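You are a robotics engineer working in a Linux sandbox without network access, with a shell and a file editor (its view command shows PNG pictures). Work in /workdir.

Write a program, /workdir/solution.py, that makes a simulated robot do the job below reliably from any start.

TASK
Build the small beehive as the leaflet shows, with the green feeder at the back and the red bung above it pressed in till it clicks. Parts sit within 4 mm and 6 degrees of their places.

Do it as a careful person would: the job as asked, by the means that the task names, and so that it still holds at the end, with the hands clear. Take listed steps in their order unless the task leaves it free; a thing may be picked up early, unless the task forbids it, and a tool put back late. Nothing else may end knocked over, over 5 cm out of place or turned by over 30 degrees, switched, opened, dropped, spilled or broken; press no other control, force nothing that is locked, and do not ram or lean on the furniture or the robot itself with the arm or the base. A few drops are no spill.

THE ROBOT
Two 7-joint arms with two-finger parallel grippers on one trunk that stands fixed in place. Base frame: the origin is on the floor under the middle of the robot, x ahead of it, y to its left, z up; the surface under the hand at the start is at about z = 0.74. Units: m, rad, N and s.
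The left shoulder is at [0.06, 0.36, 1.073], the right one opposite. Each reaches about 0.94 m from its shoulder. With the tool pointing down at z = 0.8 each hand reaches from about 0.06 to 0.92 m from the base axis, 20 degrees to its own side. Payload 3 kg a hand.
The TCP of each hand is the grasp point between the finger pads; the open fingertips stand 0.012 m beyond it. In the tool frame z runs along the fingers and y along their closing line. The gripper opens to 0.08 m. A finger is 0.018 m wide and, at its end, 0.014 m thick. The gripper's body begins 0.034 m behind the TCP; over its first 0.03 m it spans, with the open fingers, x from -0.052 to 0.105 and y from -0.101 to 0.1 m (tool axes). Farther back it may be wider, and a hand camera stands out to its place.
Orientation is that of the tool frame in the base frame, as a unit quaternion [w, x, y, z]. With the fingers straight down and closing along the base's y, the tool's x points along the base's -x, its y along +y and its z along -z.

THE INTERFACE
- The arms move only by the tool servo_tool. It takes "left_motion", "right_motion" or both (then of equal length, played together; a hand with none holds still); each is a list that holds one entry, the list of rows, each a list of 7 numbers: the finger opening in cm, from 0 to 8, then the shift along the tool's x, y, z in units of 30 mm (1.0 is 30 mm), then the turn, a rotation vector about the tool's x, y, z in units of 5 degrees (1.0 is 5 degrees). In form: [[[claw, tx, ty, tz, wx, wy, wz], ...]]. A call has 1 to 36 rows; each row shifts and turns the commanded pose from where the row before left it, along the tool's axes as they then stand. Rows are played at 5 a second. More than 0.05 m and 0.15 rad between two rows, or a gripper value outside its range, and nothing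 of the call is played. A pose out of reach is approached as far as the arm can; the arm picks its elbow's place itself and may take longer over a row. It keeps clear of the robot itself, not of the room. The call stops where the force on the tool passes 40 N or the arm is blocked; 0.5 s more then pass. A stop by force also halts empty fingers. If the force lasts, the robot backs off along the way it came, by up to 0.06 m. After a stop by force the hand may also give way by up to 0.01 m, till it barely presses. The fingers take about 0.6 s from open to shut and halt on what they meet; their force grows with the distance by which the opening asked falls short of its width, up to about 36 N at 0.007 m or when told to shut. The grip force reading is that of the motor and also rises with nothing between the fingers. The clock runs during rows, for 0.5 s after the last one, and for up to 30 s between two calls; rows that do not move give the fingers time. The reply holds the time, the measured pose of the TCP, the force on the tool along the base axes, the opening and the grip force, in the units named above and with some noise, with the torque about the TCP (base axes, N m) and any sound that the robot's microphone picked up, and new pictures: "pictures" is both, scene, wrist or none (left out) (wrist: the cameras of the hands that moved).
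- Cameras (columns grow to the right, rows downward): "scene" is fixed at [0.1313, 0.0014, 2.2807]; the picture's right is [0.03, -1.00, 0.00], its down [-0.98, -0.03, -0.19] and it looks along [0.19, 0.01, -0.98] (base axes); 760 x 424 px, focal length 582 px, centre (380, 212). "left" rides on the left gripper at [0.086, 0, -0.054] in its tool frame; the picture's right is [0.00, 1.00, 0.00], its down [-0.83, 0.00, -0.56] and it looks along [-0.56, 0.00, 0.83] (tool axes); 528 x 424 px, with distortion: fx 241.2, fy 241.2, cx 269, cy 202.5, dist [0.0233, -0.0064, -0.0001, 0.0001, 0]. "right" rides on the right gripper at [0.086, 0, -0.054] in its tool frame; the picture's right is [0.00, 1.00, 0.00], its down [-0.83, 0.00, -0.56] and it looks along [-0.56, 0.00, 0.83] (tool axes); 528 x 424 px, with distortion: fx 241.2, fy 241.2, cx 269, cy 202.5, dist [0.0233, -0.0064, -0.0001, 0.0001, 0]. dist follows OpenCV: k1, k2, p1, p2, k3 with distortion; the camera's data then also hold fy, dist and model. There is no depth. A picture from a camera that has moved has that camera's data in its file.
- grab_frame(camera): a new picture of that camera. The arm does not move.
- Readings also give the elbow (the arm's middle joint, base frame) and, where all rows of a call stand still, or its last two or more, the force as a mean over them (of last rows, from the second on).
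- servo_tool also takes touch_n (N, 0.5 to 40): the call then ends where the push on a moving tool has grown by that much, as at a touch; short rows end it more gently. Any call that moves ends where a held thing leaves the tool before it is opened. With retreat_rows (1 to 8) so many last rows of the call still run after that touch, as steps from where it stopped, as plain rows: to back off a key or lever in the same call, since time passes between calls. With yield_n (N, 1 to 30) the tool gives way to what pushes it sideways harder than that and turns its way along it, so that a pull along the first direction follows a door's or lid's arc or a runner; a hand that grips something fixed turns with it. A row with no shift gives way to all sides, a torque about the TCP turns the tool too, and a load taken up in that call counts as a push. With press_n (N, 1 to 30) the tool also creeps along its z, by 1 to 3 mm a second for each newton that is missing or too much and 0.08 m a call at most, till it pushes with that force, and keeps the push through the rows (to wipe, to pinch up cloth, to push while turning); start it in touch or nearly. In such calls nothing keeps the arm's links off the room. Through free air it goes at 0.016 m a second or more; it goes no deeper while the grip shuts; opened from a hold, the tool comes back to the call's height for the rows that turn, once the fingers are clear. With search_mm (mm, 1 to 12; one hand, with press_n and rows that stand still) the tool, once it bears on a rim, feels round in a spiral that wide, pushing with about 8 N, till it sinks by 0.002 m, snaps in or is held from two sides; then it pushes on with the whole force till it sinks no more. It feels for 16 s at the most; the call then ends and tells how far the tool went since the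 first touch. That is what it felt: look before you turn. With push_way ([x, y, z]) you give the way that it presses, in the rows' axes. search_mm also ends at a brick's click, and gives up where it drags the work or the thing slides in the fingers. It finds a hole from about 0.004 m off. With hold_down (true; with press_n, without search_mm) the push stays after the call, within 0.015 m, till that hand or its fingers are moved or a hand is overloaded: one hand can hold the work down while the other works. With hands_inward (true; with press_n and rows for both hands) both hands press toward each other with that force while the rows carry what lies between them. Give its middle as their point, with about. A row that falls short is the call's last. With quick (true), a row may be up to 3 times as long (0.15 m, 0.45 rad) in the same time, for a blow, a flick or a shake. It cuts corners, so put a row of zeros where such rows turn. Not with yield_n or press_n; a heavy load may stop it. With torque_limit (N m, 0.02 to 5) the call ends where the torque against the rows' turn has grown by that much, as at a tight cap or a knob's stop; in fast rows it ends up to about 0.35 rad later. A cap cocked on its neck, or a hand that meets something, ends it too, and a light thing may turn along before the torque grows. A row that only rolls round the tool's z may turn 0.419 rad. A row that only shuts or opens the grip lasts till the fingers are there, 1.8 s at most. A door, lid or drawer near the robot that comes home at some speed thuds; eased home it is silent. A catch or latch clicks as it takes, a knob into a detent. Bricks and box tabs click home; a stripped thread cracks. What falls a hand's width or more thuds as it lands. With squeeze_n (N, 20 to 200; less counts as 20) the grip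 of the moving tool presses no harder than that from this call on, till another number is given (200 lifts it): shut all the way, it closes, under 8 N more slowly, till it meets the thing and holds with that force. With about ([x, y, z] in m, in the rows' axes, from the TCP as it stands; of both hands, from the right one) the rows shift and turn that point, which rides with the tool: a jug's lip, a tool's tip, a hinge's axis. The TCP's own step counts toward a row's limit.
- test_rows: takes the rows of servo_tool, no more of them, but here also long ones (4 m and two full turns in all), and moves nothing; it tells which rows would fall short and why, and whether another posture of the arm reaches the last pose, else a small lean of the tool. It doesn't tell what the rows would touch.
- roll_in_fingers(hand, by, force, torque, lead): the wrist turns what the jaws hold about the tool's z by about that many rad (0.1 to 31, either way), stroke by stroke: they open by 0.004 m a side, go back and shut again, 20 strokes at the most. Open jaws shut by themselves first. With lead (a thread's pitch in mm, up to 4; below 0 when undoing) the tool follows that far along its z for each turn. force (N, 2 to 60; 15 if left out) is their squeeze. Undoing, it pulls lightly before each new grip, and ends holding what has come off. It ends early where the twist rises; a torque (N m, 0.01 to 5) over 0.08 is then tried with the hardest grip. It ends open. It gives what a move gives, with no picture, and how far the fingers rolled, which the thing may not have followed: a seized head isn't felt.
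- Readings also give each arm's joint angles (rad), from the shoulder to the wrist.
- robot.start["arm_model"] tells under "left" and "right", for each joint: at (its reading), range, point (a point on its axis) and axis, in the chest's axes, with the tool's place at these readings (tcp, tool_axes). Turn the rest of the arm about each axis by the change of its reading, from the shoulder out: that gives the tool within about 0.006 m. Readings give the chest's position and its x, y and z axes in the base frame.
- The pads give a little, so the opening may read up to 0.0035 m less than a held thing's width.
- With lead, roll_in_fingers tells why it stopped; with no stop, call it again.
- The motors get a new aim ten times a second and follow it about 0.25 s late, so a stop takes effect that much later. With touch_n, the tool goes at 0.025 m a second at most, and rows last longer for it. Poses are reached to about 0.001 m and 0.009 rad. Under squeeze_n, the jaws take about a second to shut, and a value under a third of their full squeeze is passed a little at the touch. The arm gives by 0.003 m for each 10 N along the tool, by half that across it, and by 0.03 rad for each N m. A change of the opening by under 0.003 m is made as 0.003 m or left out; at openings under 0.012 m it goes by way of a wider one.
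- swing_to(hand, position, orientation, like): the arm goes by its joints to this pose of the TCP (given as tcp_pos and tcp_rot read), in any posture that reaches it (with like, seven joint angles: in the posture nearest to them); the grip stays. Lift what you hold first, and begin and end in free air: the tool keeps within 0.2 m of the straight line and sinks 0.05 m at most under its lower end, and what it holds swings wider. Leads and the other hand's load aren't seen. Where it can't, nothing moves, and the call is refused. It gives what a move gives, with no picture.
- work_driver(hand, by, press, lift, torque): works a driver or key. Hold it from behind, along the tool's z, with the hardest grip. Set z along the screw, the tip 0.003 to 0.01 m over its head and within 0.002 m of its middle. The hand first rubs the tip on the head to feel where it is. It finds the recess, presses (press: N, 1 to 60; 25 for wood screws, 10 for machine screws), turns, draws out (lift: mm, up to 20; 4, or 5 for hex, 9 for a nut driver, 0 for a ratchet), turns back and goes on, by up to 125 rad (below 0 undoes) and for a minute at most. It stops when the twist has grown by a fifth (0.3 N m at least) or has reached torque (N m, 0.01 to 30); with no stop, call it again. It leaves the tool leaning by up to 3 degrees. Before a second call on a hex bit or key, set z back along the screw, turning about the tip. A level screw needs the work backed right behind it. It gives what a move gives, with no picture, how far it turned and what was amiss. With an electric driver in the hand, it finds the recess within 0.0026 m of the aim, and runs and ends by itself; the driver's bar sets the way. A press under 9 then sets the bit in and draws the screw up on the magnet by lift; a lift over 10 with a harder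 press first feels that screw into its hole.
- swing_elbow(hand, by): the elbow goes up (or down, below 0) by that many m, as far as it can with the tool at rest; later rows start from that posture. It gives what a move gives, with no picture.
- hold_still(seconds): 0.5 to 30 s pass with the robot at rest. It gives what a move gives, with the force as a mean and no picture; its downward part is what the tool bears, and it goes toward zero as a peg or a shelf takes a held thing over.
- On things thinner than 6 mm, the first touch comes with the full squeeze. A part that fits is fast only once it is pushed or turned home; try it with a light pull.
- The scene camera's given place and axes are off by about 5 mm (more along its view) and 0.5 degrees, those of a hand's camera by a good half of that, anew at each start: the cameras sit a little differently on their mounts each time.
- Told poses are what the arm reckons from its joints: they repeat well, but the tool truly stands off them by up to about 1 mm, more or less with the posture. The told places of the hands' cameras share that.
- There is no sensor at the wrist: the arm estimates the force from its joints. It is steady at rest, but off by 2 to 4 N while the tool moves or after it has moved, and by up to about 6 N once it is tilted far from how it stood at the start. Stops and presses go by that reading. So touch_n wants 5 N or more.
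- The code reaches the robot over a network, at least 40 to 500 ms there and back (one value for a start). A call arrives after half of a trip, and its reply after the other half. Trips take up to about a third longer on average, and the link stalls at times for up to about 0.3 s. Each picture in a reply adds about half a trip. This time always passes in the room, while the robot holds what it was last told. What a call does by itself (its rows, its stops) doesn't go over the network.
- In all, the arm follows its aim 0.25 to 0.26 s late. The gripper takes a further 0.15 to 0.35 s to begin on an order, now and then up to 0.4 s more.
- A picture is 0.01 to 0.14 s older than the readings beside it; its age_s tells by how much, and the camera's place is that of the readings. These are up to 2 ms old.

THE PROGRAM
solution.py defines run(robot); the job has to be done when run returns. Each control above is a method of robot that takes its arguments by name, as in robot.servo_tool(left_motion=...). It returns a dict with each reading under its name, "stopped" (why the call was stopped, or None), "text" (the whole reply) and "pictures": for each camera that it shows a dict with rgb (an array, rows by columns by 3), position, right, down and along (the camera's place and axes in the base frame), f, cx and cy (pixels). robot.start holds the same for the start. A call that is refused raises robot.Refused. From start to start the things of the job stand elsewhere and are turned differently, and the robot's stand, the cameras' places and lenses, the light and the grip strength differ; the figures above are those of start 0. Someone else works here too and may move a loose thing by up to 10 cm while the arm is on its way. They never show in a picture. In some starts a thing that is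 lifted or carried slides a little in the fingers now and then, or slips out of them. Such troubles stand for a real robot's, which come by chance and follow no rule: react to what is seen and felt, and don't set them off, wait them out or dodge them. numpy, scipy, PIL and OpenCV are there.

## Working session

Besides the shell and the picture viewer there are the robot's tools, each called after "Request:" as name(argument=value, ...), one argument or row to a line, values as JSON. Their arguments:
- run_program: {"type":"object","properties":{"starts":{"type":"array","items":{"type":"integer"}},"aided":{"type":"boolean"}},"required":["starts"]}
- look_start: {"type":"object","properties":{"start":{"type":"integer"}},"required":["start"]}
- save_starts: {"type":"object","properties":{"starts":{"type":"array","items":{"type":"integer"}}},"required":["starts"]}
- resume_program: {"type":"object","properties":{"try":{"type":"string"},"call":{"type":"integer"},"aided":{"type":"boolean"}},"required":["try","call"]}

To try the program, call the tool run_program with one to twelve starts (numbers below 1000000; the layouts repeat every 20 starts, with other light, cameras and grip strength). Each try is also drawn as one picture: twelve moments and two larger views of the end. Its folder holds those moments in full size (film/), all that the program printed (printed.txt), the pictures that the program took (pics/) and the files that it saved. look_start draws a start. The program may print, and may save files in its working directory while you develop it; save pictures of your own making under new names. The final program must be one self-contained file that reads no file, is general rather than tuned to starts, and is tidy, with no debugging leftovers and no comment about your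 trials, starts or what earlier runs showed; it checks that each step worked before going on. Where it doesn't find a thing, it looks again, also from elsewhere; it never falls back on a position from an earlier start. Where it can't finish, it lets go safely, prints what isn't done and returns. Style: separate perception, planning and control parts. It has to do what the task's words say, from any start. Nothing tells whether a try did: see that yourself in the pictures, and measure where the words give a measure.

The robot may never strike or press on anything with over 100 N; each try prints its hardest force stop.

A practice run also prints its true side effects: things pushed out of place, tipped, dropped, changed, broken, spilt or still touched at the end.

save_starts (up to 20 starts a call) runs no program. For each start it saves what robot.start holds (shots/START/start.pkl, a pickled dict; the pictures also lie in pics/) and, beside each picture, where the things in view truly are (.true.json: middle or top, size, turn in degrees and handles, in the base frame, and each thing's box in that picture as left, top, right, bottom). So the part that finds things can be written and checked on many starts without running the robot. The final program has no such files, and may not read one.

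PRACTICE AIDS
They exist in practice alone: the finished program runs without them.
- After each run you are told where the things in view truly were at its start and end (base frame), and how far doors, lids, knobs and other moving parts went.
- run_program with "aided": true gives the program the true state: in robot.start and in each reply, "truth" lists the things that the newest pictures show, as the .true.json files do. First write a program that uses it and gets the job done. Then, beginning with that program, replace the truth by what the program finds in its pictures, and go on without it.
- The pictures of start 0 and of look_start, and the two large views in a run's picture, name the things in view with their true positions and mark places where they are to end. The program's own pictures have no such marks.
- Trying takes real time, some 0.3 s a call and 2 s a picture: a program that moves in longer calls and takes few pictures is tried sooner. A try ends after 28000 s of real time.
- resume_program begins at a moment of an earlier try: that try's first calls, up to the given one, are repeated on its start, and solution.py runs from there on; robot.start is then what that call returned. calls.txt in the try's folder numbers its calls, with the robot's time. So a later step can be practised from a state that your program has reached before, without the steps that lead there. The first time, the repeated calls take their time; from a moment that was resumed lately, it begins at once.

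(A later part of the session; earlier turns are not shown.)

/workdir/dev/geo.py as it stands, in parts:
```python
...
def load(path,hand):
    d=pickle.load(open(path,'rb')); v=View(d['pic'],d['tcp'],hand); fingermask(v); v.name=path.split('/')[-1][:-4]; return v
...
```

```bash
cd /workdir; cat dev/geo.py; cat dev/models.py
```

```text
"""dev engine: convex-solid models, ray casting, edge fitting with free dimensions"""
import numpy as np, cv2, pickle
from scipy.spatial.transform import Rotation as Rot
from scipy.ndimage import map_coordinates
def q2R(q): return Rot.from_quat([q[1],q[2],q[3],q[0]]).as_matrix()
def T(p=(0,0,0),R=None):
    M=np.eye(4); M[:3,3]=p
    if R is not None: M[:3,:3]=R
    return M
def Rz(a): return Rot.from_euler('z',a,degrees=True).as_matrix()
def dT(v): return T(v[:3],Rot.from_rotvec(v[3:]).as_matrix())
def ap(M,P): return P@M[:3,:3].T+M[:3,3]
class Solid:
    def __init__(s,A,B,mat,round_=False):
        A=np.array(A,float)/1000;B=np.array(B,float)/1000;n=len(A); s.mat=mat; s.round=round_
        s.V=np.vstack([A,B]); c=s.V.mean(0)
        F=[list(range(n)),list(range(n,2*n))]+[[i,(i+1)%n,n+(i+1)%n,n+i] for i in range(n)]
        N=[]
        for f in F:
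            P=s.V[f]; m=P.mean(0); k=np.cross(P-m,np.roll(P,-1,0)-m).sum(0); k/=np.linalg.norm(k)+1e-30
            if k@(m-c)<0:k=-k
            N.append([*k,k@m])
        s.N=np.array(N); s.F=F
        s.E=[(i,(i+1)%n) for i in range(n)]+[(n+i,n+(i+1)%n) for i in range(n)]+[(i,n+i) for i in range(n)]
def prism(poly,axis,a,b,mat):
    f=lambda t:[[*p[:axis],t,*p[axis:]] for p in poly]
    return Solid(f(a),f(b),mat)
def box(x0,x1,y0,y1,z0,z1,mat): return prism([(x0,y0),(x1,y0),(x1,y1),(x0,y1)],2,z0,z1,mat)
def cyl(r0,r1,z0,z1,mat,x=0,y=0,n=32):
    a=np.arange(n)*2*np.pi/n
    return Solid([(x+r0*np.cos(t),y+r0*np.sin(t),z0) for t in a],[(x+r1*np.cos(t),y+r1*np.sin(t),z1) for t in a],mat,True)
def cast(solids,o,D):
    best=np.full(len(D),np.inf); sid=np.full(len(D),-1); nrm=np.zeros((len(D),3))
    for k,s in enumerate(solids):
        den=D@s.N[:,:3].T; num=s.N[:,3]-s.N[:,:3]@o
        with np.errstate(all='ignore'): t=num/den
        ti=np.where(den<0,t,-np.inf); f=ti.argmax(1); t0=ti.max(1); t1=np.where(den>0,t,np.inf).min(1)
        h=(t0<t1)&(t0>0)&(t0<best-1e-7)
        best[h]=t0[h]; sid[h]=k; nrm[h]=s.N[f[h],:3]
    return best,sid,nrm
class View:
    def __init__(s,pic,tcp=None,hand=None):
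        s.rgb=pic['rgb']; s.f=pic['f']; s.c=np.array([pic['cx'],pic['cy']]); s.k=np.array(pic.get('dist',[0]*5),float)
        R=np.array([pic['right'],pic['down'],pic['along']]).T; u,_,v=np.linalg.svd(R)
        s.M=T(pic['position'],u@v); s.hand=hand; s.tcp=T(*tcp) if tcp else None
        s.img=cv2.GaussianBlur(s.rgb.astype(np.float32),(0,0),0.7); s.mask=np.ones(s.rgb.shape[:2],bool)
    def proj(s,Pc):
        x=Pc[:,:2]/np.maximum(Pc[:,2:],1e-4); r=np.minimum((x**2).sum(1,keepdims=True),4)
        return x*(1+s.k[0]*r+s.k[1]*r*r)*s.f+s.c+PIX
    def rays(s,uv):
        d=(uv-s.c-PIX)/s.f; x=d.copy()
        for _ in range(4):
            r=(x**2).sum(1,keepdims=True); x=d/(1+s.k[0]*r+s.k[1]*r*r)
        return np.c_[x,np.ones(len(x))]
PIX=np.zeros(2)
def samples(solids,step=0.003):
    I=[];t=[];off=0;own=[]
    for k,s in enumerate(solids):
        for a,b in s.E:
            L=np.linalg.norm(s.V[a]-s.V[b]); n=int(L/step) if not s.round else max(1,int(L/step))
            for i in range(n): I.append((off+a,off+b)); t.append((i+.5)/n); own.append(k)
        off+=len(s.V)
    return np.array(I),np.array(t)[:,None],np.array(own)
def points(solids,S):
    V=np.vstack([s.V for s in solids]); return V[S[0][:,0]]*(1-S[1])+V[S[0][:,1]]*S[1], V[S[0][:,1]]-V[S[0][:,0]]
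def visible(v,C,solids,S,others=(),gap=1.5):
    """C: part->camera"""
    P,D=points(solids,S); uv=v.proj(ap(C,P)); d=v.proj(ap(C,P+D/np.linalg.norm(D,axis=1,keepdims=True)*1e-4))-uv
    ln=np.linalg.norm(d,axis=1,keepdims=True); d/=ln+1e-12; n=np.c_[-d[:,1],d[:,0]]
    Z=ap(C,P)[:,2]; H,W=v.mask.shape
    ok=(Z>0.02)&(uv[:,0]>6)&(uv[:,0]<W-7)&(uv[:,1]>6)&(uv[:,1]<H-7)&(ln[:,0]>0.2*1e-4*v.f/np.maximum(Z,.01))
    idx=np.where(ok)[0]; idx=idx[v.mask[uv[idx,1].round().astype(int),uv[idx,0].round().astype(int)]]
    Ci=np.linalg.inv(C); o=Ci[:3,3]
    def side(e): return cast(solids,o,v.rays(uv[idx]+e*n[idx])@Ci[:3,:3].T)
    (ta,sa,na),(tb,sb,nb)=side(-.03),side(.03)
    z=Z[idx]; near=(np.abs(ta-z)<3e-4)|(np.abs(tb-z)<3e-4); front=(np.minimum(ta,tb)>z-6e-4)
    mats=np.array([s.mat for s in solids]+['bg'])
    with np.errstate(all='ignore'): diff=((na*nb).sum(1)<0.9)|(np.abs(ta-tb)>0.002)|(mats[sa]!=mats[sb])
    g=near&front&diff
    if gap:
        (tc,sc,nc),(td,sd,nd)=side(-gap),side(gap)
        with np.errstate(all='ignore'):
            g&=((sc<0)&(sa<0)|((nc*na).sum(1)>0.9)&(mats[sc]==mats[sa]))&((sd<0)&(sb<0)|((nd*nb).sum(1)>0.9)&(mats[sd]==mats[sb]))
    for so,Co in others:
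        Oi=np.linalg.inv(Co); g&=cast(so,Oi[:3,3],v.rays(uv[idx])@Oi[:3,:3].T)[0]>z-0.001
    return idx[g],uv[idx[g]],n[idx[g]],(mats[sa]!=mats[sb])[g]
def search(v,uv,n,R):
    s=np.arange(-R-1,R+1.01,0.5); d=np.c_[n[:,1],-n[:,0]]
    pr=0
    for e in(-1.2,0,1.2):
        Q=(uv[:,None]+n[:,None]*s[None,:,None]+d[:,None]*e).astype(np.float32)
        pr=pr+cv2.remap(v.img,Q[...,0],Q[...,1],cv2.INTER_CUBIC,borderMode=cv2.BORDER_REPLICATE)/3
    g=np.linalg.norm(pr[:,2:]-pr[:,:-2],axis=2); s=s[1:-1]
    pk=(g[:,1:-1]>=g[:,:-2])&(g[:,1:-1]>g[:,2:]); sc=np.where(pk,np.sqrt(g[:,1:-1])*np.exp(-.5*(s[1:-1]/(0.7*R))**2),0)
    j=sc.argmax(1)+1; i=np.arange(len(j)); a,b,c=g[i,j-1],g[i,j],g[i,j+1]
    off=s[j]+0.25*(a-c)/np.minimum(a-2*b+c,-1e-6)
    return off,np.where(sc.max(1)>0,b,0)
def fingermask(v):
    m=np.ones(v.rgb.shape[:2],np.uint8)
    pl=np.array([(0,400),(100,315),(128,268),(178,268),(186,300),(175,348),(145,352),(60,424),(0,424)])
    cv2.fillPoly(m,[pl],0); cv2.fillPoly(m,[np.c_[540-pl[:,0],pl[:,1]]],0); m[385:]=0
    v.mask=m>0
def load(path,hand):
    d=pickle.load(open(path,'rb')); v=View(d['pic'],d['tcp'],hand); fingermask(v); v.name=path.split('/')[-1][:-4]; return v
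def overlay(v,items,sc=3,crop=None):
    im=np.clip(255*(v.rgb[...,::-1]/255.)**0.7,0,255).astype(np.uint8); im=cv2.resize(im,None,fx=sc,fy=sc,interpolation=cv2.INTER_CUBIC)
    U=[]
    for solids,C in items:
        S=samples(solids,0.0015); _,uv,_,_=visible(v,C,solids,S,gap=0); U.append(uv)
        for p in uv: cv2.circle(im,tuple(((p+.5)*sc-.5).round().astype(int)),1,(0,255,0),-1)
    return im,np.vstack(U)
from geo import *
def floor(d):
    W,y0,y1,zb,zr=d['W'],d['y0'],d['y1'],d['zb'],d['zr']; cy=d['cy']; m='brown'
    S=[box(-W,W,y0,y1,d['zf'],zb,m), box(-d['ri'],d['ri'],cy+d['bi'],cy+d['bo'],zb,zr,m)]
    for s in(-1,1):
        S.append(box(s*d['fi'],s*d['fo'],y0+1,y1-1,0,d['zf'],m))
        S.append(box(s*d['ri'],s*d['ro'],d['ry'],cy+d['bo'],zb,zr,m))
        S.append(box(s*d['si'],s*d['ro'],cy-d['bo'],d['ry'],zb,d['sz'],m))
        for e in(-1,1):
            S.append(prism([(s*d['gi'],zb),(s*d['go'],zb),(s*d['go'],d['gz']),(s*d['gt'],d['gz']),(s*d['gi'],d['gc'])],1,cy+e*d['gy0'],cy+e*d['gy1'],m))
            S.append(prism([(cy+e*d['hi'],zb),(cy+e*d['ho'],zb),(cy+e*d['ho'],d['gz']),(cy+e*d['ht'],d['gz']),(cy+e*d['hi'],d['gc'])],0,s*d['hx0'],s*d['hx1'],m))
    return S
FLOOR=dict(W=80,y0=-127.5,y1=127.5,zf=14,zb=28,zr=44,cy=17.8,ri=57.5,ro=71.5,bi=87,bo=101,ry=-68,si=65.5,sz=42,fi=50,fo=78,gi=72.3,go=80,gt=75.5,gz=55,gc=51,gy0=75,gy1=110,hi=102,ho=110,ht=105,hx0=52,hx1=74)
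def body(d):
    W,L,H=d['W'],d['L'],d['H']; S=[]
    for s in(-1,1):
        S.append(prism([(s*d['wi'],0),(s*W,0),(s*W,H),(s*d['wt'],H),(s*d['wi'],d['zc'])],1,-L,L,'blue'))
        S.append(prism([(s*d['li'],0),(s*L,0),(s*L,H),(s*d['lt'],H),(s*d['li'],d['zc'])],0,-W,W,'blue'))
        S.append(box(s*d['xi'],s*d['wi'],-d['li'],d['li'],0,d['zn'],'pine'))
        S.append(box(-d['wi'],d['wi'],s*d['yi'],s*d['li'],0,d['ze'],'pine'))
        for k in range(6):
            a=(k-3)*d['p'];b=a+d['p']
            lo=[(a+d['nw'],d['zn']),(a+d['nw'],d['zk']),(a+d['nt'],d['zt'])] if k else [(-d['li'],d['zn']),(-d['li'],d['zt'])]
            hi=[(b-d['nt'],d['zt']),(b-d['nw'],d['zk']),(b-d['nw'],d['zn'])] if k<5 else [(d['li'],d['zt']),(d['li'],d['zn'])]
            S.append(prism(lo+hi,0,s*d['xi'],s*d['wi'],'pine'))
    return S
BODY=dict(W=71.5,L=101,H=113,wi=65.5,wt=67.5,li=95,lt=97,zc=110,xi=57.5,yi=87,zn=93,ze=105,p=34,nw=8.2,nt=10.5,zk=101,zt=105)
def frame(d,y=0,z=0,mat='pine'):
    H=d['fH']
    return [box(-d['fL'],d['fL'],y-d['fw'],y+d['fw'],z+H-d['ft'],z+H,mat),box(-d['fx'],d['fx'],y-d['fy'],y+d['fy'],z,z+H-d['ft'],mat)]
def stand(d):
    S=[box(-d['W'],d['W'],-d['L'],d['L'],0,d['zb'],'pine')]
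    for s in(-1,1):
        S.append(box(s*d['wi'],s*d['W'],-d['L'],d['L'],0,d['H'],'pine'))
        S.append(box(s*d['xi'],s*d['wi'],-d['L'],d['L'],0,d['zn'],'pine'))
        for k in range(6):
            a=(k-3)*d['p'];b=a+d['p']
            S.append(box(s*d['xi'],s*d['wi'],a+d['nw'] if k else -d['L'],b-d['nw'] if k<5 else d['L'],d['zn'],d['zt'],'pine'))
    for k in range(5): S+=frame(d,(k-2)*d['p'],d['fz'],'green' if k==2 else 'pine')
    return S
STAND=dict(W=71.5,L=87,H=98,zb=5,wi=65.5,xi=57,zn=86,zt=96,p=34,nw=8.3,fH=86,fL=64.5,fw=7.5,ft=10,fx=52,fy=6,fz=10)
def entrance(d):
    return [box(-d['L'],d['L'],-d['w'],d['w'],d['zn'],d['H'],'red')]+[box(s*d['n'],s*d['L'],-d['w'],d['w'],0,d['zn'],'red') for s in(-1,1)]
ENT=dict(L=64.5,w=7,H=15.5,zn=8,n=14)
def roof(d):
    S=[box(-d['r'],d['r'],-d['rL'],d['rL'],d['zr']-8,d['H'],'slate'),prism([(-d['sw'],0),(d['sw'],0),(d['sw'],d['sz']),(0,d['zr']-6),(-d['sw'],d['sz'])],1,-d['sl'],d['sl'],'white')]
    for s in(-1,1): S.append(prism([(0,d['zr']),(s*d['W'],d['ze']),(s*d['W2'],d['ze']-d['t']),(0,d['zr']-d['t'])],1,-d['L'],d['L'],'slate'))
    return S
ROOF=dict(r=7,rL=116,H=83,zr=67.6,W=87,W2=86,ze=39,t=5.5,L=116,sw=80,sl=110,sz=36)
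def board(d):
    return [box(-d['W'],d['W'],-d['L'],d['L'],0,d['t'],'pine'),box(-d['hw'],d['hw'],-d['hl'],d['hl'],d['t'],d['H'],'brown'),
      cyl(d['r1'],d['r1'],d['t']-1,d['t']+.01,'hole',d['x1'],d['y1']),cyl(d['r2'],d['r2'],d['t']-1,d['t']+.01,'hole',d['x2'],d['y2'])]
BOARD=dict(W=64.5,L=94,t=5,hw=7,hl=24,H=23,r1=11,x1=30,y1=68,r2=8,x2=-36,y2=-17)
def cage(d): return [cyl(d['r'],d['r'],0,d['zs'],'yellow'),cyl(d['R'],d['R'],d['zs'],d['zc'],'yellow'),cyl(d['R'],d['Rt'],d['zc'],d['H'],'yellow')]
CAGE=dict(r=6.5,R=12,Rt=10.5,zs=38,zc=53,H=55)
def bung(d): return [cyl(d['r'],d['r'],0,d['zs'],'red'),cyl(d['R'],d['R'],d['zs'],d['zc'],'red'),cyl(d['R'],d['Rt'],d['zc'],d['H'],'red')]
BUNG=dict(r=10,R=14,Rt=12.5,zs=5,zc=18,H=20)
def block(d): return [box(-d['W'],d['W'],-d['W'],d['W'],0,d['H'],'pine')]
BLOCK=dict(W=25,H=30)
```

```bash
cd /workdir; python -c "
import pickle
X=pickle.load(open('dev/X.pkl','rb'))
def show(x,ind=0):
    if isinstance(x,dict):
        print({k:(round(float(v),2) if isinstance(v,(int,float)) or getattr(v,'shape',None)==() else '...') for k,v in x.items()})
        for k,v in x.items():
            if isinstance(v,dict): print(k); show(v)
    else: print(type(x), x)
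show(X)
" | cut -c1-2500; cat dev/mont.py; cat dev/colstat.py; cat shots/3/pics/000_scene.true.json | head -c 1800; ls runs/010_start3 runs/010_start3/pics runs/009_start3 runs/004_start3
```

```text
{('floor', 'W'): 79.89, ('floor', 'y0'): -126.69, ('floor', 'y1'): 127.5, ('floor', 'zf'): 14.46, ('floor', 'zb'): 27.84, ('floor', 'zr'): 43.99, ('floor', 'cy'): 17.84, ('floor', 'ri'): 57.51, ('floor', 'ro'): 71.74, ('floor', 'bi'): 86.99, ('floor', 'bo'): 101.02, ('floor', 'ry'): -68.0, ('floor', 'si'): 65.55, ('floor', 'sz'): 42.3, ('floor', 'fi'): 50.05, ('floor', 'fo'): 76.3, ('floor', 'gi'): 72.59, ('floor', 'go'): 80.13, ('floor', 'gt'): 75.58, ('floor', 'gz'): 55.09, ('floor', 'gc'): 51.89, ('floor', 'gy0'): 75.19, ('floor', 'gy1'): 109.9, ('floor', 'hi'): 102.02, ('floor', 'ho'): 110.0, ('floor', 'ht'): 104.97, ('floor', 'hx0'): 52.11, ('floor', 'hx1'): 72.71, ('floor', '_x'): 529.9, ('floor', '_y'): 45.33, ('floor', '_a'): -90.85, ('body', 'W'): 71.46, ('body', 'L'): 101.0, ('body', 'H'): 113.36, ('body', 'wi'): 65.48, ('body', 'wt'): 66.88, ('body', 'li'): 94.96, ('body', 'lt'): 96.24, ('body', 'zc'): 111.78, ('body', 'xi'): 57.53, ('body', 'yi'): 86.83, ('body', 'zn'): 93.44, ('body', 'ze'): 105.4, ('body', 'p'): 34.02, ('body', 'nw'): 7.94, ('body', 'nt'): 9.91, ('body', 'zk'): 103.31, ('body', 'zt'): 105.28, ('body', '_x'): 649.36, ('body', '_y'): 293.58, ('body', '_a'): -92.85, ('stand', 'W'): 71.41, ('stand', 'L'): 86.77, ('stand', 'H'): 98.1, ('stand', 'zb'): 5.02, ('stand', 'wi'): 65.61, ('stand', 'xi'): 57.28, ('stand', 'zn'): 85.94, ('stand', 'zt'): 98.17, ('stand', 'p'): 33.92, ('stand', 'nw'): 8.38, ('stand', 'fH'): 86.0, ('stand', 'fL'): 63.97, ('stand', 'fw'): 7.64, ('stand', 'ft'): 9.31, ('stand', 'fx'): 52.46, ('stand', 'fy'): 5.92, ('stand', 'fz'):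 10.22, ('stand', '_x'): 398.2, ('stand', '_y'): 287.75, ('stand', '_a'): -12.61, ('ent', 'L'): 64.46, ('ent', 'w'): 6.86, ('ent', 'H'): 15.37, ('ent', 'zn'): 8.34, ('ent', 'n'): 14.29, ('ent', '_x'): 532.97, ('ent', '_y'): 448.39, ('ent', '_a'): -167.31, ('roof', 'r'): 7.65, ('roof', 'rL'): 115.54, ('roof', 'H'): 81.82, ('roof', 'zr'): 67.63, ('roof', 'W'): 86.94, ('roof', 'W2'): 87.06, ('roof', 'ze'): 39.58, ('roof', 't'): 5.74, ('roof', 'L'): 116.31, ('roof', 'sw'): 80.24, ('roof', 'sl'): 110.15, ('roof', 'sz'): 36.0, ('roof', '_x'): 598.16, ('roof', '_y'): -190.9, ('roof', '_a'): 166.15, ('board', 'W'): 64.79, ('board', 'L'): 94.33, ('board', 't'): 5.64, ('board', 'hw'): 6.58, ('board', 'hl'): 24.57, ('board', 'H'): 22.41, ('board', 'r1'): 10.74, ('board', 'x1'): 30.09, ('board', 'y1'): 68.27, ('board', 'r2'): 8.09, ('board', 'x2'): -36.11, ('board', 'y2'): -17.17, ('board', '_x'):
import cv2,numpy as np,sys
# mont.py out cols scale dir names...
out,cols,sc,d=sys.argv[1],int(sys.argv[2]),float(sys.argv[3]),sys.argv[4]
ims=[]
for n in sys.argv[5:]:
    im=cv2.imread(f'{d}/{n}.png')
    if im.shape[1]==528: im=im[0:360,40:500]
    im=np.clip(255*(im/255.)**0.7,0,255).astype(np.uint8)
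    im=cv2.resize(im,None,fx=sc,fy=sc,interpolation=cv2.INTER_CUBIC)
    cv2.putText(im,n,(5,18),0,0.6,(0,255,255),2); ims.append(im)
while len(ims)%cols: ims.append(ims[0]*0)
cv2.imwrite(out,np.vstack([np.hstack(ims[i:i+cols]) for i in range(0,len(ims),cols)]))
import sys,json; sys.path.insert(0,'dev')
from models import *
FLOOR.update(zb=28); 
def mk(name):
    if name=='hive floor': return floor(FLOOR)
    if name=='hive body': return body(BODY)
    if name=='frame stand':
        S=stand(STAND)[:-10]
        for k in range(5):
            y=(k-2)*34
            if k==2: S+=frame(STAND,y,10,'green')
            else: S+=[box(-64.5,64.5,y-7.5,y+7.5,86,96,'pine'),box(-46,46,y-3,y+3,16,86,'comb'),box(46,52.5,y-6,y+6,10,86,'pine'),box(-52.5,-46,y-6,y+6,10,86,'pine'),box(-46,46,y-6,y+6,10,16,'pine')]
        return S
    if name=='entrance block': return entrance(ENT)
    if name=='hive roof': return roof(ROOF)
    if name=='crown board': return board(BOARD)
    if name=='queen cage': return cage(CAGE)
    if name=='cage block': return block(BLOCK)
    if name=='feed bung':
        S=bung(BUNG)
        for s in S: s.mat='crimson'
        return S
out=[]
for i in range(20):
    d=pickle.load(open(f'shots/{i}/start.pkl','rb')); TH={}
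    for c in('scene','left','right'):
        for x in json.load(open(f'shots/{i}/pics/000_{c}.true.json'))['things']: TH.setdefault(x['name'],x)
    for h in('left','right'):
        v=View(d['pictures'][h]); fingermask(v); U,V=np.meshgrid(np.arange(0,528,2),np.arange(0,424,2)); uv=np.c_[U.ravel(),V.ravel()].astype(float)
        D=v.rays(uv)@v.M[:3,:3].T; o=v.M[:3,3]; t=(0.74-o[2])/D[:,2]; P=o+D*t[:,None]; cb=TH['cage block']['centre']
        lab=np.where((t>0)&(P[:,0]>cb[0]-.1)&(P[:,0]<cb[0]+.28)&(P[:,1]>cb[1]-.1)&(P[:,1]<cb[1]+.9),'table','none').astype('U8'); best=np.full(len(D),np.inf); nz=np.ones(len(D))
        for n,x in TH.items():
            S=mk(n)
            if S is None: continue
            M=np.linalg.inv(T([*x['centre'][:2],.74],Rz(x['yaw']))); tt,sid,nr=cast(S,ap(M,o),D@M[:3,:3].T); hit=tt<best
            lab[hit]=np.array([s.mat for s in S])[sid[hit]]; best[hit]=tt[hit]; nz[hit]=nr[hit,2]
        lab=lab.reshape(U.shape); rgb=v.img[::2,::2]; R={}
        for m in np.unique(lab):
            k=cv2.erode(((lab==m)&v.mask[::2,::2]).astype('uint8'),np.ones((4,4)))>0
            if k.sum()>5 and m not in('none','hole'): R[m]=np.c_[rgb[k],nz.reshape(U.shape)[k]]
        out.append(R)
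pickle.dump(out,open('dev/col.pkl','wb'))
{"time_s": 0.0, "things": [{"name": "hive floor", "centre": [0.53, 0.045, 0.767], "size": [0.16, 0.255, 0.055], "yaw": -91.0, "tilt": 0, "foot_top_z": [0.74, 0.795], "box": [256, 138, 378, 227]}, {"name": "entrance block", "centre": [0.533, 0.448, 0.748], "size": [0.129, 0.014, 0.016], "yaw": -167.0, "tilt": 0, "foot_top_z": [0.74, 0.755], "box": [238, 101, 265, 118]}, {"name": "hive body", "centre": [0.649, 0.293, 0.796], "size": [0.143, 0.202, 0.113], "yaw": -93.0, "tilt": 0, "foot_top_z": [0.74, 0.853], "box": [262, 71, 353, 150]}, {"name": "comb frame", "centre": [0.413, 0.354, 0.793], "size": [0.129, 0.015, 0.086], "yaw": -13.0, "tilt": 0, "foot_top_z": [0.75, 0.836], "box": [191, 108, 242, 124]}, {"name": "comb frame", "centre": [0.405, 0.321, 0.793], "size": [0.129, 0.015, 0.086], "yaw": -13.0, "tilt": 0, "foot_top_z": [0.75, 0.836], "box": [193, 115, 244, 132]}, {"name": "comb frame", "centre": [0.391, 0.254, 0.793], "size": [0.129, 0.015, 0.086], "yaw": -13.0, "tilt": 0, "foot_top_z": [0.75, 0.836], "box": [196, 129, 250, 147]}, {"name": "comb frame", "centre": [0.383, 0.221, 0.793], "size": [0.129, 0.015, 0.086], "yaw": -13.0, "tilt": 0, "foot_top_z": [0.75, 0.836], "box": [198, 136, 254, 177]}, {"name": "frame feeder", "centre": [0.398, 0.287, 0.793], "size": [0.129, 0.015, 0.086], "yaw": -13.0, "tilt": 0, "foot_top_z": [0.75, 0.836], "box": [195, 122, 247, 139]}, {"name": "crown board", "centre": [0.368, -0.178, 0.751], "size": [0.129, 0.188, 0.023], "yaw": 6.0, "tilt": 0, "foot_top_z": [0.74, 0.763], "box": [253, 236, 357, 325]}, {"name": "queen cage", "centre": [0.319, -0.351, 0.767], "size": [0.024, 0.024, 0.055], "yaw": 80.0, "tilt": 0, "foot_top_z": [0.74, 0.795], "box": [317, 331, 331, 355]}, {"name": "hive roof",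 "centre": [0.598, -0.191, 0.782], "sizruns/004_start3:
board0.pkl
board0.png
board1.pkl
board1.png
board2.pkl
board2.png
board3.pkl
board3.png
board4.pkl
board4.png
body0.pkl
body0.png
body1.pkl
body1.png
body2.pkl
body2.png
body3.pkl
body3.png
body4.pkl
body4.png
body5.pkl
body5.png
body6.pkl
body6.png
bodyc0.pkl
bodyc0.png
bodyc1.pkl
bodyc1.png
bodyc2.pkl
bodyc2.png
cage0.pkl
cage0.png
cage1.pkl
cage1.png
cage2.pkl
cage2.png
cage3.pkl
cage3.png
cage4.pkl
cage4.png
calls.txt
ent0.pkl
ent0.png
ent1.pkl
ent1.png
ent2.pkl
ent2.png
film
film.png
floor0.pkl
floor0.png
floor1.pkl
floor1.png
floor2.pkl
floor2.png
floor3.pkl
floor3.png
floor4.pkl
floor4.png
floorc0.pkl
floorc0.png
floorc1.pkl
floorc1.png
floorc2.pkl
floorc2.png
floord0.pkl
floord0.png
floord1.pkl
floord1.png
floord2.pkl
floord2.png
floore0.pkl
floore0.png
floore1.pkl
floore1.png
pics
printed.txt
roof0.pkl
roof0.png
roof1.pkl
roof1.png
roof2.pkl
roof2.png
roof3.pkl
roof3.png
roof4.pkl
roof4.png
solution.py
stand0.pkl
stand0.png
stand1.pkl
stand1.png
stand2.pkl
stand2.png
stand3.pkl
stand3.png
stand4.pkl
stand4.png
stand5.pkl
stand5.png
stand6.pkl
stand6.png

runs/009_start3:
board_done.pkl
board_done.png
board_done_side.pkl
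board_done_side.png
board_hover.pkl
board_hover.png
board_pre.pkl
board_pre.png
board_side.pkl
board_side.png
body_done.pkl
body_done.png
body_hover.pkl
body_hover.png
body_side.pkl
body_side.png
bung_done.pkl
bung_done.png
bung_hover.pkl
bung_hover.png
bung_pre.pkl
bung_pre.png
bung_side.pkl
bung_side.png
cage_done.pkl
cage_done.png
cage_hover.pkl
cage_hover.png
cage_pre.pkl
cage_pre.png
cage_side.pkl
cage_side.png
calls.txt
ent_done.pkl
ent_done.png
f0_done.pkl
f0_done.png
f0_high.pkl
f0_high.png
f0_hover.pkl
f0_hover.png
f0_pre.pkl
f0_pre.png
f0_side.pkl
f0_side.png
f1_done.pkl
f1_done.png
f1_high.pkl
f1_high.png
f1_hover.pkl
f1_hover.png
f1_pre.pkl
f1_pre.png
f1_side.pkl
f1_side.png
f2_done.pkl
f2_done.png
f2_high.pkl
f2_high.png
f2_hover.pkl
f2_hover.png
f2_pre.pkl
f2_pre.png
f2_side.pkl
f2_side.png
f3_done.pkl
f3_done.png
f3_high.pkl
f3_high.png
f3_hover.pkl
f3_hover.png
f3_pre.pkl
f3_pre.png
f3_side.pkl
f3_side.png
f4_done.pkl
f4_done.png
f4_high.pkl
f4_high.png
f4_hover.pkl
f4_hover.png
f4_pre.pkl
f4_pre.png
f4_side.pkl
f4_side.png
film
film.png
pics
printed.txt
roof_done.pkl
roof_done.png
roof_done_side.pkl
roof_done_side.png
roof_hover.pkl
roof_hover.png
roof_pre.pkl
roof_pre.png
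roof_side.pkl
roof_side.png
solution.py

runs/010_start3:
bung_done.pkl
bung_done.png
bung_hover.pkl
bung_hover.png
bung_in.pkl
bung_in.png
bung_pre.pkl
bung_pre.png
bung_pressed.pkl
bung_pressed.png
bung_side.pkl
bung_side.png
calls.txt
film
film.png
pics
printed.txt
roof_done.pkl
roof_done.png
roof_done_side.pkl
roof_done_side.png
roof_hover.pkl
roof_hover.png
roof_pre.pkl
roof_pre.png
roof_side.pkl
roof_side.png
solution.py

runs/010_start3/pics:
178_right.json
178_right.png
184_right.json
184_right.png
188_right.json
188_right.png
189_left.json
189_left.png
201_right.json
201_right.png
217_right.json
217_right.png
227_right.json
227_right.png
229_right.json
229_right.png
235_right.json
235_right.png
236_left.json
236_left.png
242_right.json
242_right.png
244_left.json
244_left.png
```

View /workdir/start0/pics/000_scene.png

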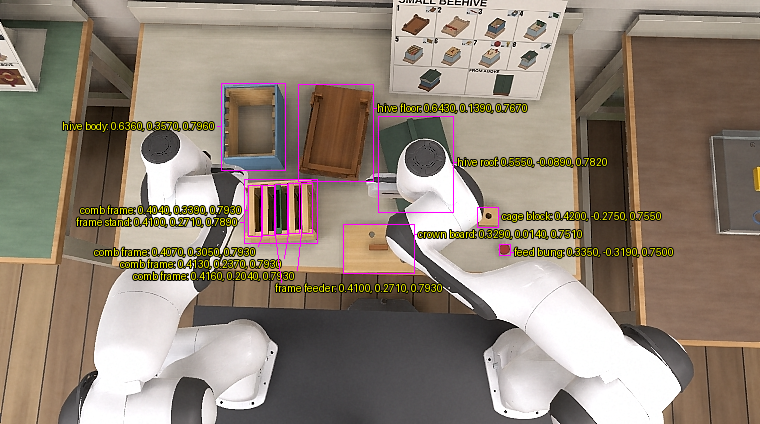

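View /workdir/start0/pics/000_left.png

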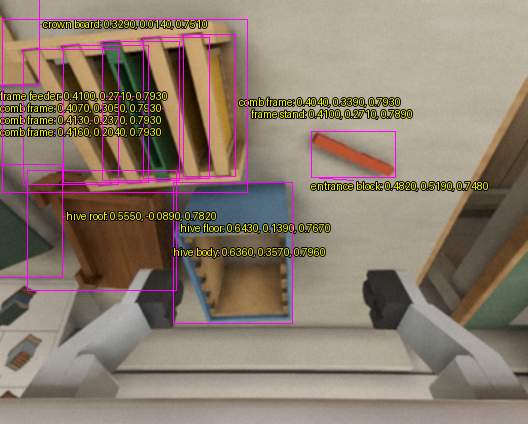

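```bash
cd /workdir; cat > dev/layouts.py <<'E'
import json,numpy as np,cv2
def things(i):
    TH={}
    for c in('scene','left','right'):
        L=json.load(open(f'/workdir/shots/{i}/pics/000_{c}.true.json'))['things']
        for x in L: TH.setdefault((x['name'],tuple(x['centre'])),x)
    return list(TH.values())
if __name__=='__main__':
    col={'hive floor':(30,60,120),'hive body':(200,130,60),'frame stand':(90,170,220),'entrance block':(30,60,230),'hive roof':(70,80,50),'crown board':(120,200,240),'queen cage':(0,220,255),'feed bung':(60,0,220),'cage block':(150,150,150)}
    ims=[]
    for i in range(20):
        im=np.full((270,390,3),255,np.uint8); S=300
        f=lambda p:(int((0.7-p[1])*S),int((1.05-p[0])*S))
        for y in(.36,-.36): 
            cv2.circle(im,f((.06,y)),int(.8*S),(200,200,200),1); cv2.circle(im,f((.06,y)),int(.28*S),(200,200,200),1)
        for x in things(i):
            if x['name'] in('comb frame','frame feeder'): continue
            a=np.radians(x['yaw']); R=np.array([[np.cos(a),-np.sin(a)],[np.sin(a),np.cos(a)]]); s=np.array(x['size'][:2])/2
            P=[np.array(x['centre'][:2])+R@(s*k) for k in[(1,1),(1,-1),(-1,-1),(-1,1)]]
            cv2.fillPoly(im,[np.array([f(p) for p in P])],col.get(x['name'],(0,0,0)))
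            if x['name'] in('hive floor','crown board'): cv2.circle(im,f(np.array(x['centre'][:2])+R@(s*(0,.8))),3,(0,200,0),-1)
        cv2.putText(im,str(i),(5,20),0,.7,(0,0,0),2); cv2.rectangle(im,(0,0),(389,269),(0,0,0),1); ims.append(im)
    cv2.imwrite('/workdir/v/layouts.png',np.vstack([np.hstack(ims[i:i+4]) for i in range(0,20,4)]))
    print(set(x['name'] for i in range(20) for x in things(i)))
E
python dev/layouts.py; python - <<'E'
import pickle,numpy as np
for i in range(20):
    d=pickle.load(open(f'/workdir/shots/{i}/start.pkl','rb'))
    print(i,d['left_tcp_pos'],d['right_tcp_pos'],d['chest position'],np.round(d['pictures']['scene']['position'],2), d['left_tcp_rot'])
print(d.keys()); print(d['arm_model']['left']); print(d['text'])
E
```

```text
{'cage block', 'frame feeder', 'comb frame', 'entrance block', 'feed bung', 'crown board', 'frame stand', 'hive body', 'queen cage', 'hive roof', 'hive floor', 'leaflet'}
0 [0.428, 0.3987, 1.0203] [0.4052, -0.066, 1.0689] [-0.0, -0.0001, 1.0729] [0.13 0.   2.28] [0.002, 0.002, 1.0, 0.001]
1 [0.603, 0.3484, 1.0601] [0.6403, -0.114, 1.087] [0.0, 0.0, 1.073] [0.18 0.05 1.91] [0.0, 0.0, 1.0, 0.0]
2 [0.4373, 0.3674, 1.0154] [0.4831, -0.0428, 1.0149] [-0.0003, 0.0, 1.073] [ 0.25 -0.05  2.19] [0.001, 0.001, 1.0, 0.0]
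3 [0.4847, 0.2697, 0.9993] [0.5981, -0.1515, 1.0442] [0.0001, -0.0, 1.073] [ 0.14 -0.77  1.55] [0.0, 0.0, 1.0, 0.0]
4 [0.5063, 0.2343, 1.0377] [0.6176, -0.2175, 1.0751] [-0.0001, -0.0001, 1.073] [0.11 0.09 1.85] [0.0, 0.0, 1.0, 0.0]
5 [0.4371, 0.2882, 1.0779] [0.5011, -0.1212, 1.0614] [0.0001, 0.0, 1.0731] [0.17 0.95 1.43] [0.0, 0.001, 1.0, 0.0]
6 [0.5533, 0.329, 1.0735] [0.6378, -0.2035, 1.071] [-0.0001, 0.0, 1.0731] [0.19 0.32 2.22] [-0.001, 0.0, 1.0, -0.001]
7 [0.5748, 0.1901, 1.0698] [0.5225, -0.2636, 0.995] [0.0002, 0.0, 1.073] [ 0.24 -0.24  1.89] [0.0, 0.0, 1.0, 0.0]
8 [0.5247, 0.4194, 1.0974] [0.4832, -0.0462, 0.9989] [0.0001, 0.0, 1.073] [0.2  0.11 1.88] [0.0, 0.001, 1.0, 0.0]
9 [0.4329, 0.4614, 0.9973] [0.6058, 0.0205, 1.0435] [0.0, -0.0002, 1.073] [-0.06 -0.95  2.16] [-0.001, 0.001, 1.0, 0.001]
10 [0.504, 0.4704, 1.0567] [0.5411, 0.0229, 1.0396] [0.0, -0.0001, 1.0729] [0.05 0.89 1.42] [0.0, 0.0, 1.0, 0.0]
11 [0.406, 0.5181, 1.0691] [0.5673, -0.0013, 1.0619] [-0.0, -0.0001, 1.0728] [ 0.11 -1.39  1.79] [0.0, 0.0, 1.0, 0.0]
12 [0.6175, 0.3107, 0.9928] [0.6061, -0.198, 1.0319] [-0.0, -0.0, 1.0731] [ 0.31 -0.02  1.94] [0.0, 0.0, 1.0, 0.0]
13 [0.5031, 0.3876, 1.0251] [0.6331, 0.0053, 1.0483] [-0.0, -0.0, 1.0731] [0.01 0.94 1.27] [0.0, 0.0, 1.0, 0.0]
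14 [0.4113, 0.4054, 1.0652] [0.5831, -0.0214, 1.0909] [-0.0, -0.0002, 1.0729] [0.34 0.19 1.89] [0.0, -0.001, 1.0, 0.0]
15 [0.4656, 0.3606, 0.9965] [0.5776, -0.1494, 1.0854] [0.0001, 0.0001, 1.0732] [ 0.21 -0.23  2.15] [0.0, 0.0, 1.0, 0.0]
16 [0.6098, 0.2747, 1.032] [0.63, -0.294, 1.0065] [0.0001, 0.0, 1.073] [0.34 0.04 1.89] [-0.001, 0.0, 1.0, 0.0]
17 [0.4945, 0.3512, 1.0724] [0.5906, -0.1108, 1.0786] [-0.0001, 0.0001, 1.0731] [ 0.16 -0.87  1.72] [0.0, 0.0, 1.0, 0.0]
18 [0.5581, 0.328, 1.0764] [0.6736, -0.1815, 1.0659] [0.0001, -0.0, 1.0729] [ 0.34 -0.66  1.57] [0.0, 0.0, 1.0, 0.0]
19 [0.4581, 0.3166, 1.0758] [0.4071, -0.0547, 1.0715] [-0.0001, -0.0001, 1.0729] [ 0.14 -0.12  1.86] [0.0, 0.0, 1.0, 0.0]
dict_keys(['stopped', 'text', 'time', 'left_tcp_pos', 'left_tcp_rot', 'left_contact_force', 'left_ft_torque', 'left_gripper_width', 'left_gripper_force', 'left_joint angles', 'left_elbow', 'right_tcp_pos', 'right_tcp_rot', 'right_contact_force', 'right_ft_torque', 'right_gripper_width', 'right_gripper_force', 'right_joint angles', 'right_elbow', 'chest position', 'chest axes', 'pictures', 'arm_model'])
{'at': [0.05411, -0.45466, 0.05044, 2.52113, 0.02513, 1.07477, 0.08727], 'range': [[-2.86234, 2.86234], [-1.72788, 1.72788], [-2.86234, 2.86234], [0.10472, 3.03687], [-2.86234, 2.86234], [-0.57596, 3.12414], [-3.64774, 2.07694]], 'point': [[0.06, 0.36, 0.0], [0.06, 0.36, 0.0], [-0.0786, 0.3675, 0.2839], [-0.0049, 0.3593, 0.3201], [0.3705, 0.3244, 0.2098], [0.3705, 0.3244, 0.2098], [0.4582, 0.3167, 0.1028]], 'axis': [[0.0, 0.0, -1.0], [0.054, 0.9985, 0.0], [0.4385, -0.0237, -0.8984], [0.0992, 0.9948, 0.0221], [-0.8761, 0.0767, 0.476], [0.0873, 0.9962, 0.0001], [0.0, -0.0001, 1.0]], 'slides': [False, False, False, False, False, False, False], 'tcp': [0.4581, 0.3167, 0.0028], 'tool_axes':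 [[-1.0, 0.0002, 0.0], [0.0002, 1.0, 0.0001], [0.0, 0.0001, -1.0]]}
time: 0.0
left_tcp_pos: [0.4581, 0.3166, 1.0758]
left_tcp_rot: [0.0, 0.0, 1.0, 0.0]
left_contact_force: [0.0, 0.0, 0.0]
left_ft_torque: [0.0, 0.0, 0.0]
left_gripper_width: 0.0801
left_gripper_force: 0.1
left_joint angles: [0.054, -0.454, 0.051, 2.52, 0.024, 1.075, 0.087]
left_elbow: [-0.005, 0.359, 1.3932]
right_tcp_pos: [0.4071, -0.0547, 1.0715]
right_tcp_rot: [0.0, 0.0, 1.0, 0.0]
right_contact_force: [0.0, 0.0, 0.0]
right_ft_torque: [0.0, 0.0, 0.0]
right_gripper_width: 0.0801
right_gripper_force: 0.0
right_joint angles: [0.55, -0.258, 0.164, 2.349, 0.047, 1.047, 0.684]
right_elbow: [0.0509, -0.35, 1.3989]
chest position: [-0.0001, -0.0001, 1.0729]
chest axes: [[1.0, 0.0, 0.0], [0.0, 1.0, 0.0], [0.0, 0.0, 1.0]]
```

View /workdir/v/layouts.png

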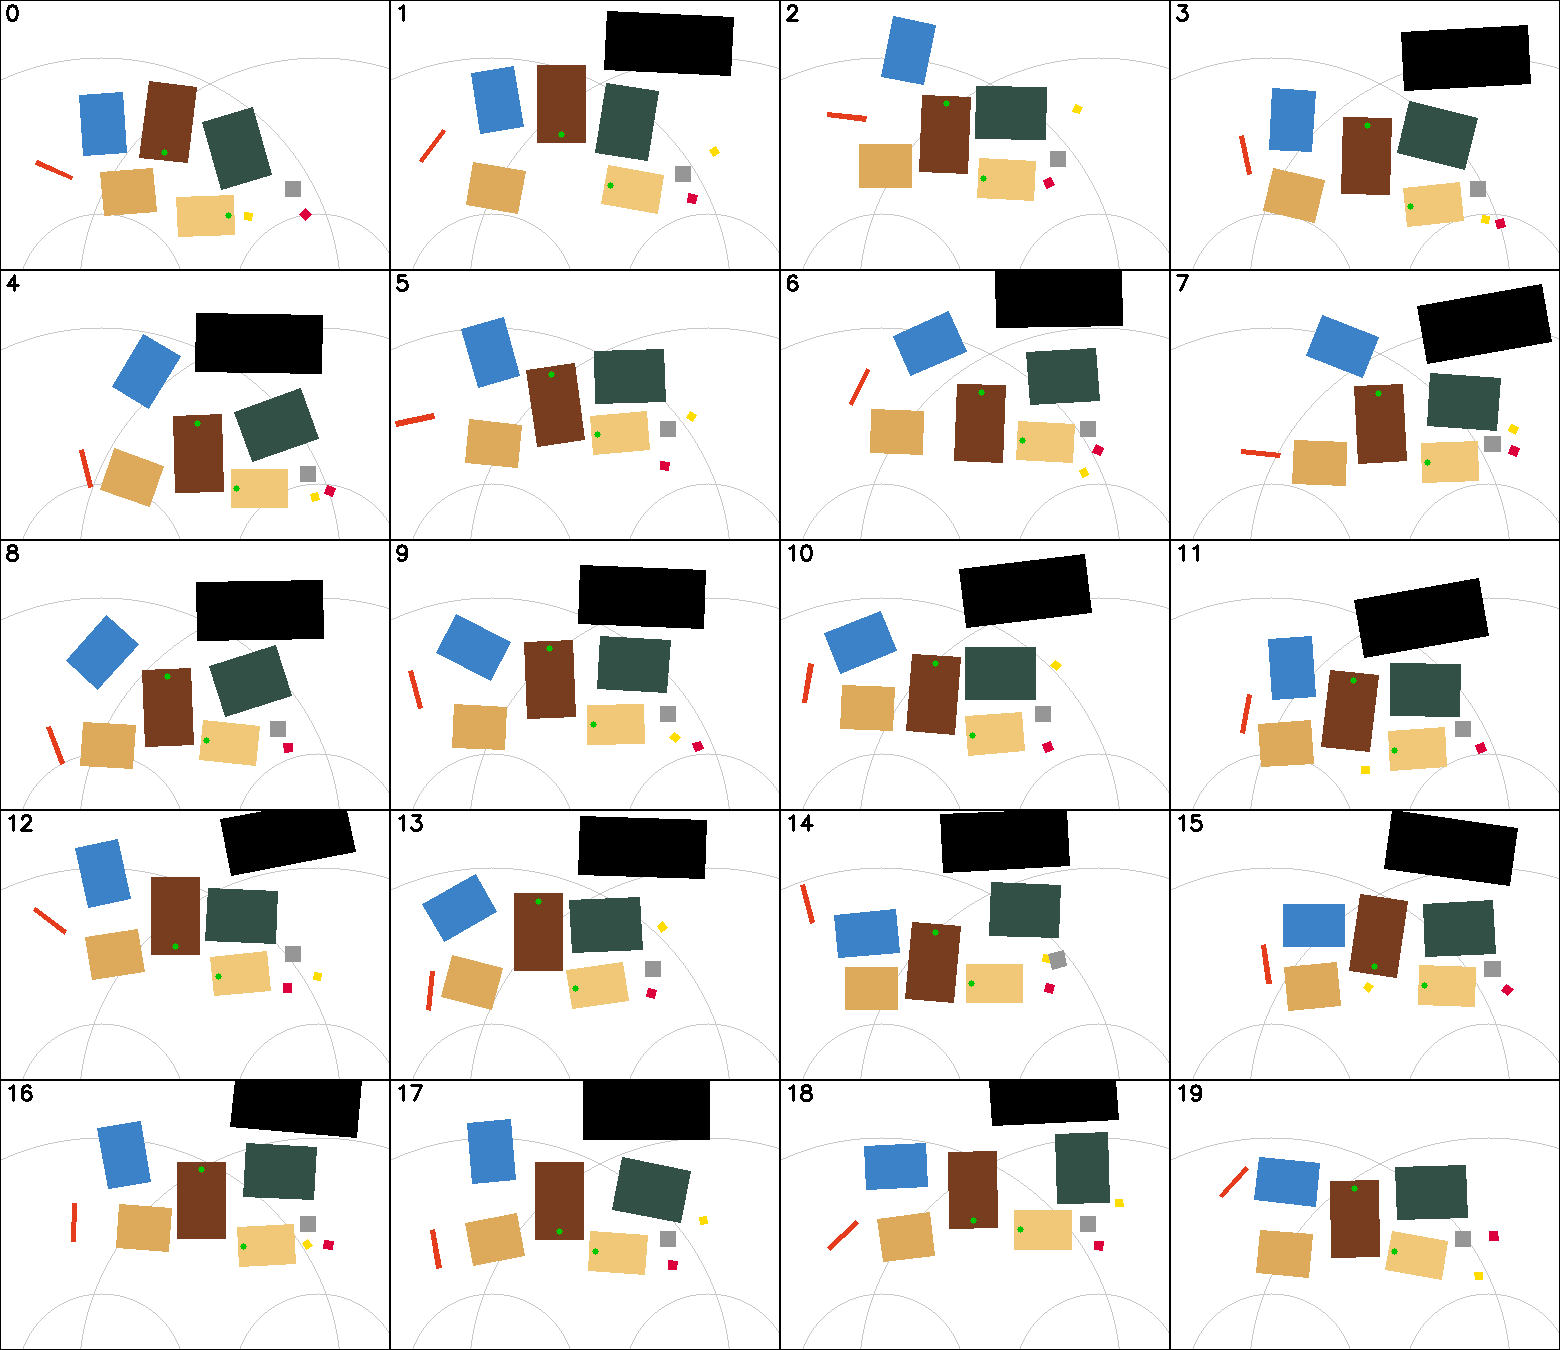

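```bash
cd /workdir; python - <<'E'
import sys; sys.path.insert(0,'dev')
from layouts import *
for i in range(20):
    for x in things(i):
        if x['name'] in('queen cage','cage block') and i in (14,0,3): print(i,x)
import cv2,pickle
d=pickle.load(open('shots/14/start.pkl','rb'))
a=d['pictures']['scene']['rgb'][...,::-1]; b=d['pictures']['right']['rgb'][...,::-1]
cv2.imwrite('v/a.png',cv2.resize(np.hstack([a,b]),None,fx=1.3,fy=1.3,interpolation=cv2.INTER_CUBIC))
E
cat runs/009_start3/calls.txt | tail -5; cat runs/009_start3/printed.txt | tail -30 | cut -c1-250
```

```text
0 {'name': 'queen cage', 'centre': [0.329, -0.127, 0.767], 'size': [0.024, 0.024, 0.055], 'yaw': 173.0, 'tilt': 0, 'foot_top_z': [0.74, 0.795]}
0 {'name': 'cage block', 'centre': [0.42, -0.275, 0.755], 'size': [0.05, 0.05, 0.03], 'yaw': -90.0, 'tilt': 0, 'foot_top_z': [0.74, 0.77], 'box': [477, 207, 498, 227]}
3 {'name': 'queen cage', 'centre': [0.319, -0.351, 0.767], 'size': [0.024, 0.024, 0.055], 'yaw': 80.0, 'tilt': 0, 'foot_top_z': [0.74, 0.795], 'box': [317, 331, 331, 355]}
3 {'name': 'cage block', 'centre': [0.42, -0.325, 0.755], 'size': [0.05, 0.05, 0.03], 'yaw': -90.0, 'tilt': 0, 'foot_top_z': [0.74, 0.77], 'box': [346, 292, 382, 331]}
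14 {'name': 'queen cage', 'centre': [0.554, -0.188, 0.767], 'size': [0.024, 0.024, 0.055], 'yaw': -8.0, 'tilt': 0, 'foot_top_z': [0.74, 0.795]}
14 {'name': 'cage block', 'centre': [0.55, -0.226, 0.755], 'size': [0.05, 0.05, 0.03], 'yaw': -75.0, 'tilt': 0, 'foot_top_z': [0.74, 0.77]}
176 267.1 s servo_tool
177 268.6 s servo_tool
178 270.1 s servo_tool
179 270.3 s grab_frame
180 270.7 s grab_frame
[([0.549, 0.045, 0.901], -91.0, 0)] [0.54769826 0.04505147 0.9005    ]
down [-0.6   0.   -0.4   0.24  0.08  0.16] p [0.3184, -0.3513, 0.7919] F [-0.8, 1.3, 0.9] M [-0.07, 0.01, -0.07] w 0.0505 0.1 []
[-1.052, -1.342, 1.859, 2.985, 1.822, 1.306, -2.47]
grip  p [0.3184, -0.3513, 0.7921] F [-0.8, 1.5, 0.8] M [-0.09, 0.02, -0.06] w 0.0225 46.3 []
hover [-0.    0.31 -0.8  -0.16  0.    0.  ] p [0.5311, 0.0816, 0.9555] F [0.7, 1.2, 2.0] M [-0.03, 0.22, 0.08] w 0.0225 47.2 []
[([0.531, 0.082, 0.931], 80.0, 1)] [([0.304, -0.403, 0.75], 14.0, 0)] [0.53110257 0.08128672 0.88465   ]
ins [-0.    0.11  1.   -0.08 -0.08 -0.08] p [0.5311, 0.0814, 0.9083] F [-1.1, 1.4, 1.3] M [-0.16, -0.1, 0.03] w 0.0225 46.9 []
[([0.531, 0.081, 0.882], 80.0, 0)] [([0.304, -0.403, 0.75], 14.0, 0)] [([0.548, 0.045, 0.901], -91.0, 0)]
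down [  5.7   -0.7  140.9    0.32   0.65   0.16] p [0.3097, -0.404, 0.8999] F [-1.7, 1.0, 1.7] M [-0.14, -0.11, 0.15] w 0.0505 0.1 ['right hand out of reach, approached as far as the arm can: row 1 (row 1: joint 2, 4 at its end (1 is at the shoulder)
[-1.171, -1.723, 1.443, 3.032, 1.454, 1.745, -2.637]
grip  p [0.3096, -0.4039, 0.9] F [-1.7, 1.6, 1.1] M [-0.18, -0.11, 0.11] w 0.0 36.0 []
hover [ 0.63  0.2  -0.3   0.    0.   -0.16] p [0.6161, 0.0143, 0.9197] F [0.2, 1.6, 0.6] M [-0.19, 0.12, 0.03] w 0.0 36.5 []
[([0.531, 0.081, 0.882], 80.0, 0)] [([0.304, -0.403, 0.75], 14.0, 0)] [0.61547275 0.01410218 0.899     ]
ins [-0.37  0.6   1.4   0.    0.    0.32] p [0.6151, 0.0147, 0.9074] F [-1.1, 2.3, 3.7] M [-0.12, 0.1, 0.05] w 0.0 36.1 []
press  p [0.6152, 0.0146, 0.9074] F [-1.5, 1.8, 8.4] M [-0.14, 0.15, 0.09] w 0.0 36.3 []
press  p [0.6152, 0.0146, 0.9074] F [-2.0, 1.5, 10.5] M [-0.14, 0.16, 0.06] w 0.0 36.5 []
press  p [0.6152, 0.0146, 0.9074] F [-2.9, 1.4, 14.1] M [-0.17, 0.19, 0.08] w 0.0 36.6 []
press  p [0.6152, 0.0146, 0.9074] F [-3.2, 1.1, 16.2] M [-0.16, 0.23, 0.08] w 0.0 36.0 []
press  p [0.6152, 0.0146, 0.9074] F [-4.2, 0.8, 20.1] M [-0.17, 0.25, 0.08] w 0.0 36.1 []
press  p [0.6153, 0.0146, 0.9074] F [-4.6, 0.6, 21.9] M [-0.19, 0.27, 0.09] w 0.0 36.3 []
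press  p [0.6153, 0.0146, 0.9074] F [-5.6, 0.3, 25.8] M [-0.2, 0.3, 0.06] w 0.0 36.1 []
press  p [0.6153, 0.0146, 0.9074] F [-5.9, 0.0, 27.6] M [-0.2, 0.32, 0.07] w 0.0 36.5 []
[([0.54, 0.079, 0.882], 80.0, 0)] [([0.304, -0.403, 0.75], 14.0, 0)] [([0.557, 0.043, 0.9], -89.0, 0)]
down [ 0.8   1.    0.8   0.05 -0.25 -0.17] p [0.599, -0.1899, 0.8218] F [-1.7, 0.8, 1.2] M [-0.1, -0.15, 0.07] w 0.0398 0.0 []
grip  p [0.5989, -0.1903, 0.8211] F [1.7, -0.8, 2.2] M [0.06, 0.22, 0.04] w 0.0158 47.0 []
hover  p [0.5479, 0.0453, 1.0075] F [0.3, 0.7, -0.8] M [0.0, 0.1, 0.06] w 0.0158 47.6 []
[([0.547, 0.046, 0.968], 89.0, 0)]
  STOP stopped in row 8 (right hand): the force on the tool changed by as muc
ins [ 0.    1.15 40.1   0.    0.   -0.35] p [0.5477, 0.0462, 0.9781] F [0.3, -0.2, -0.2] M [0.05, 0.13, 0.04] w 0.0158 47.0 []
[([0.544, 0.049, 0.937], 89.0, 7)] [0.54769826 0.04505147 0.938     ]
```

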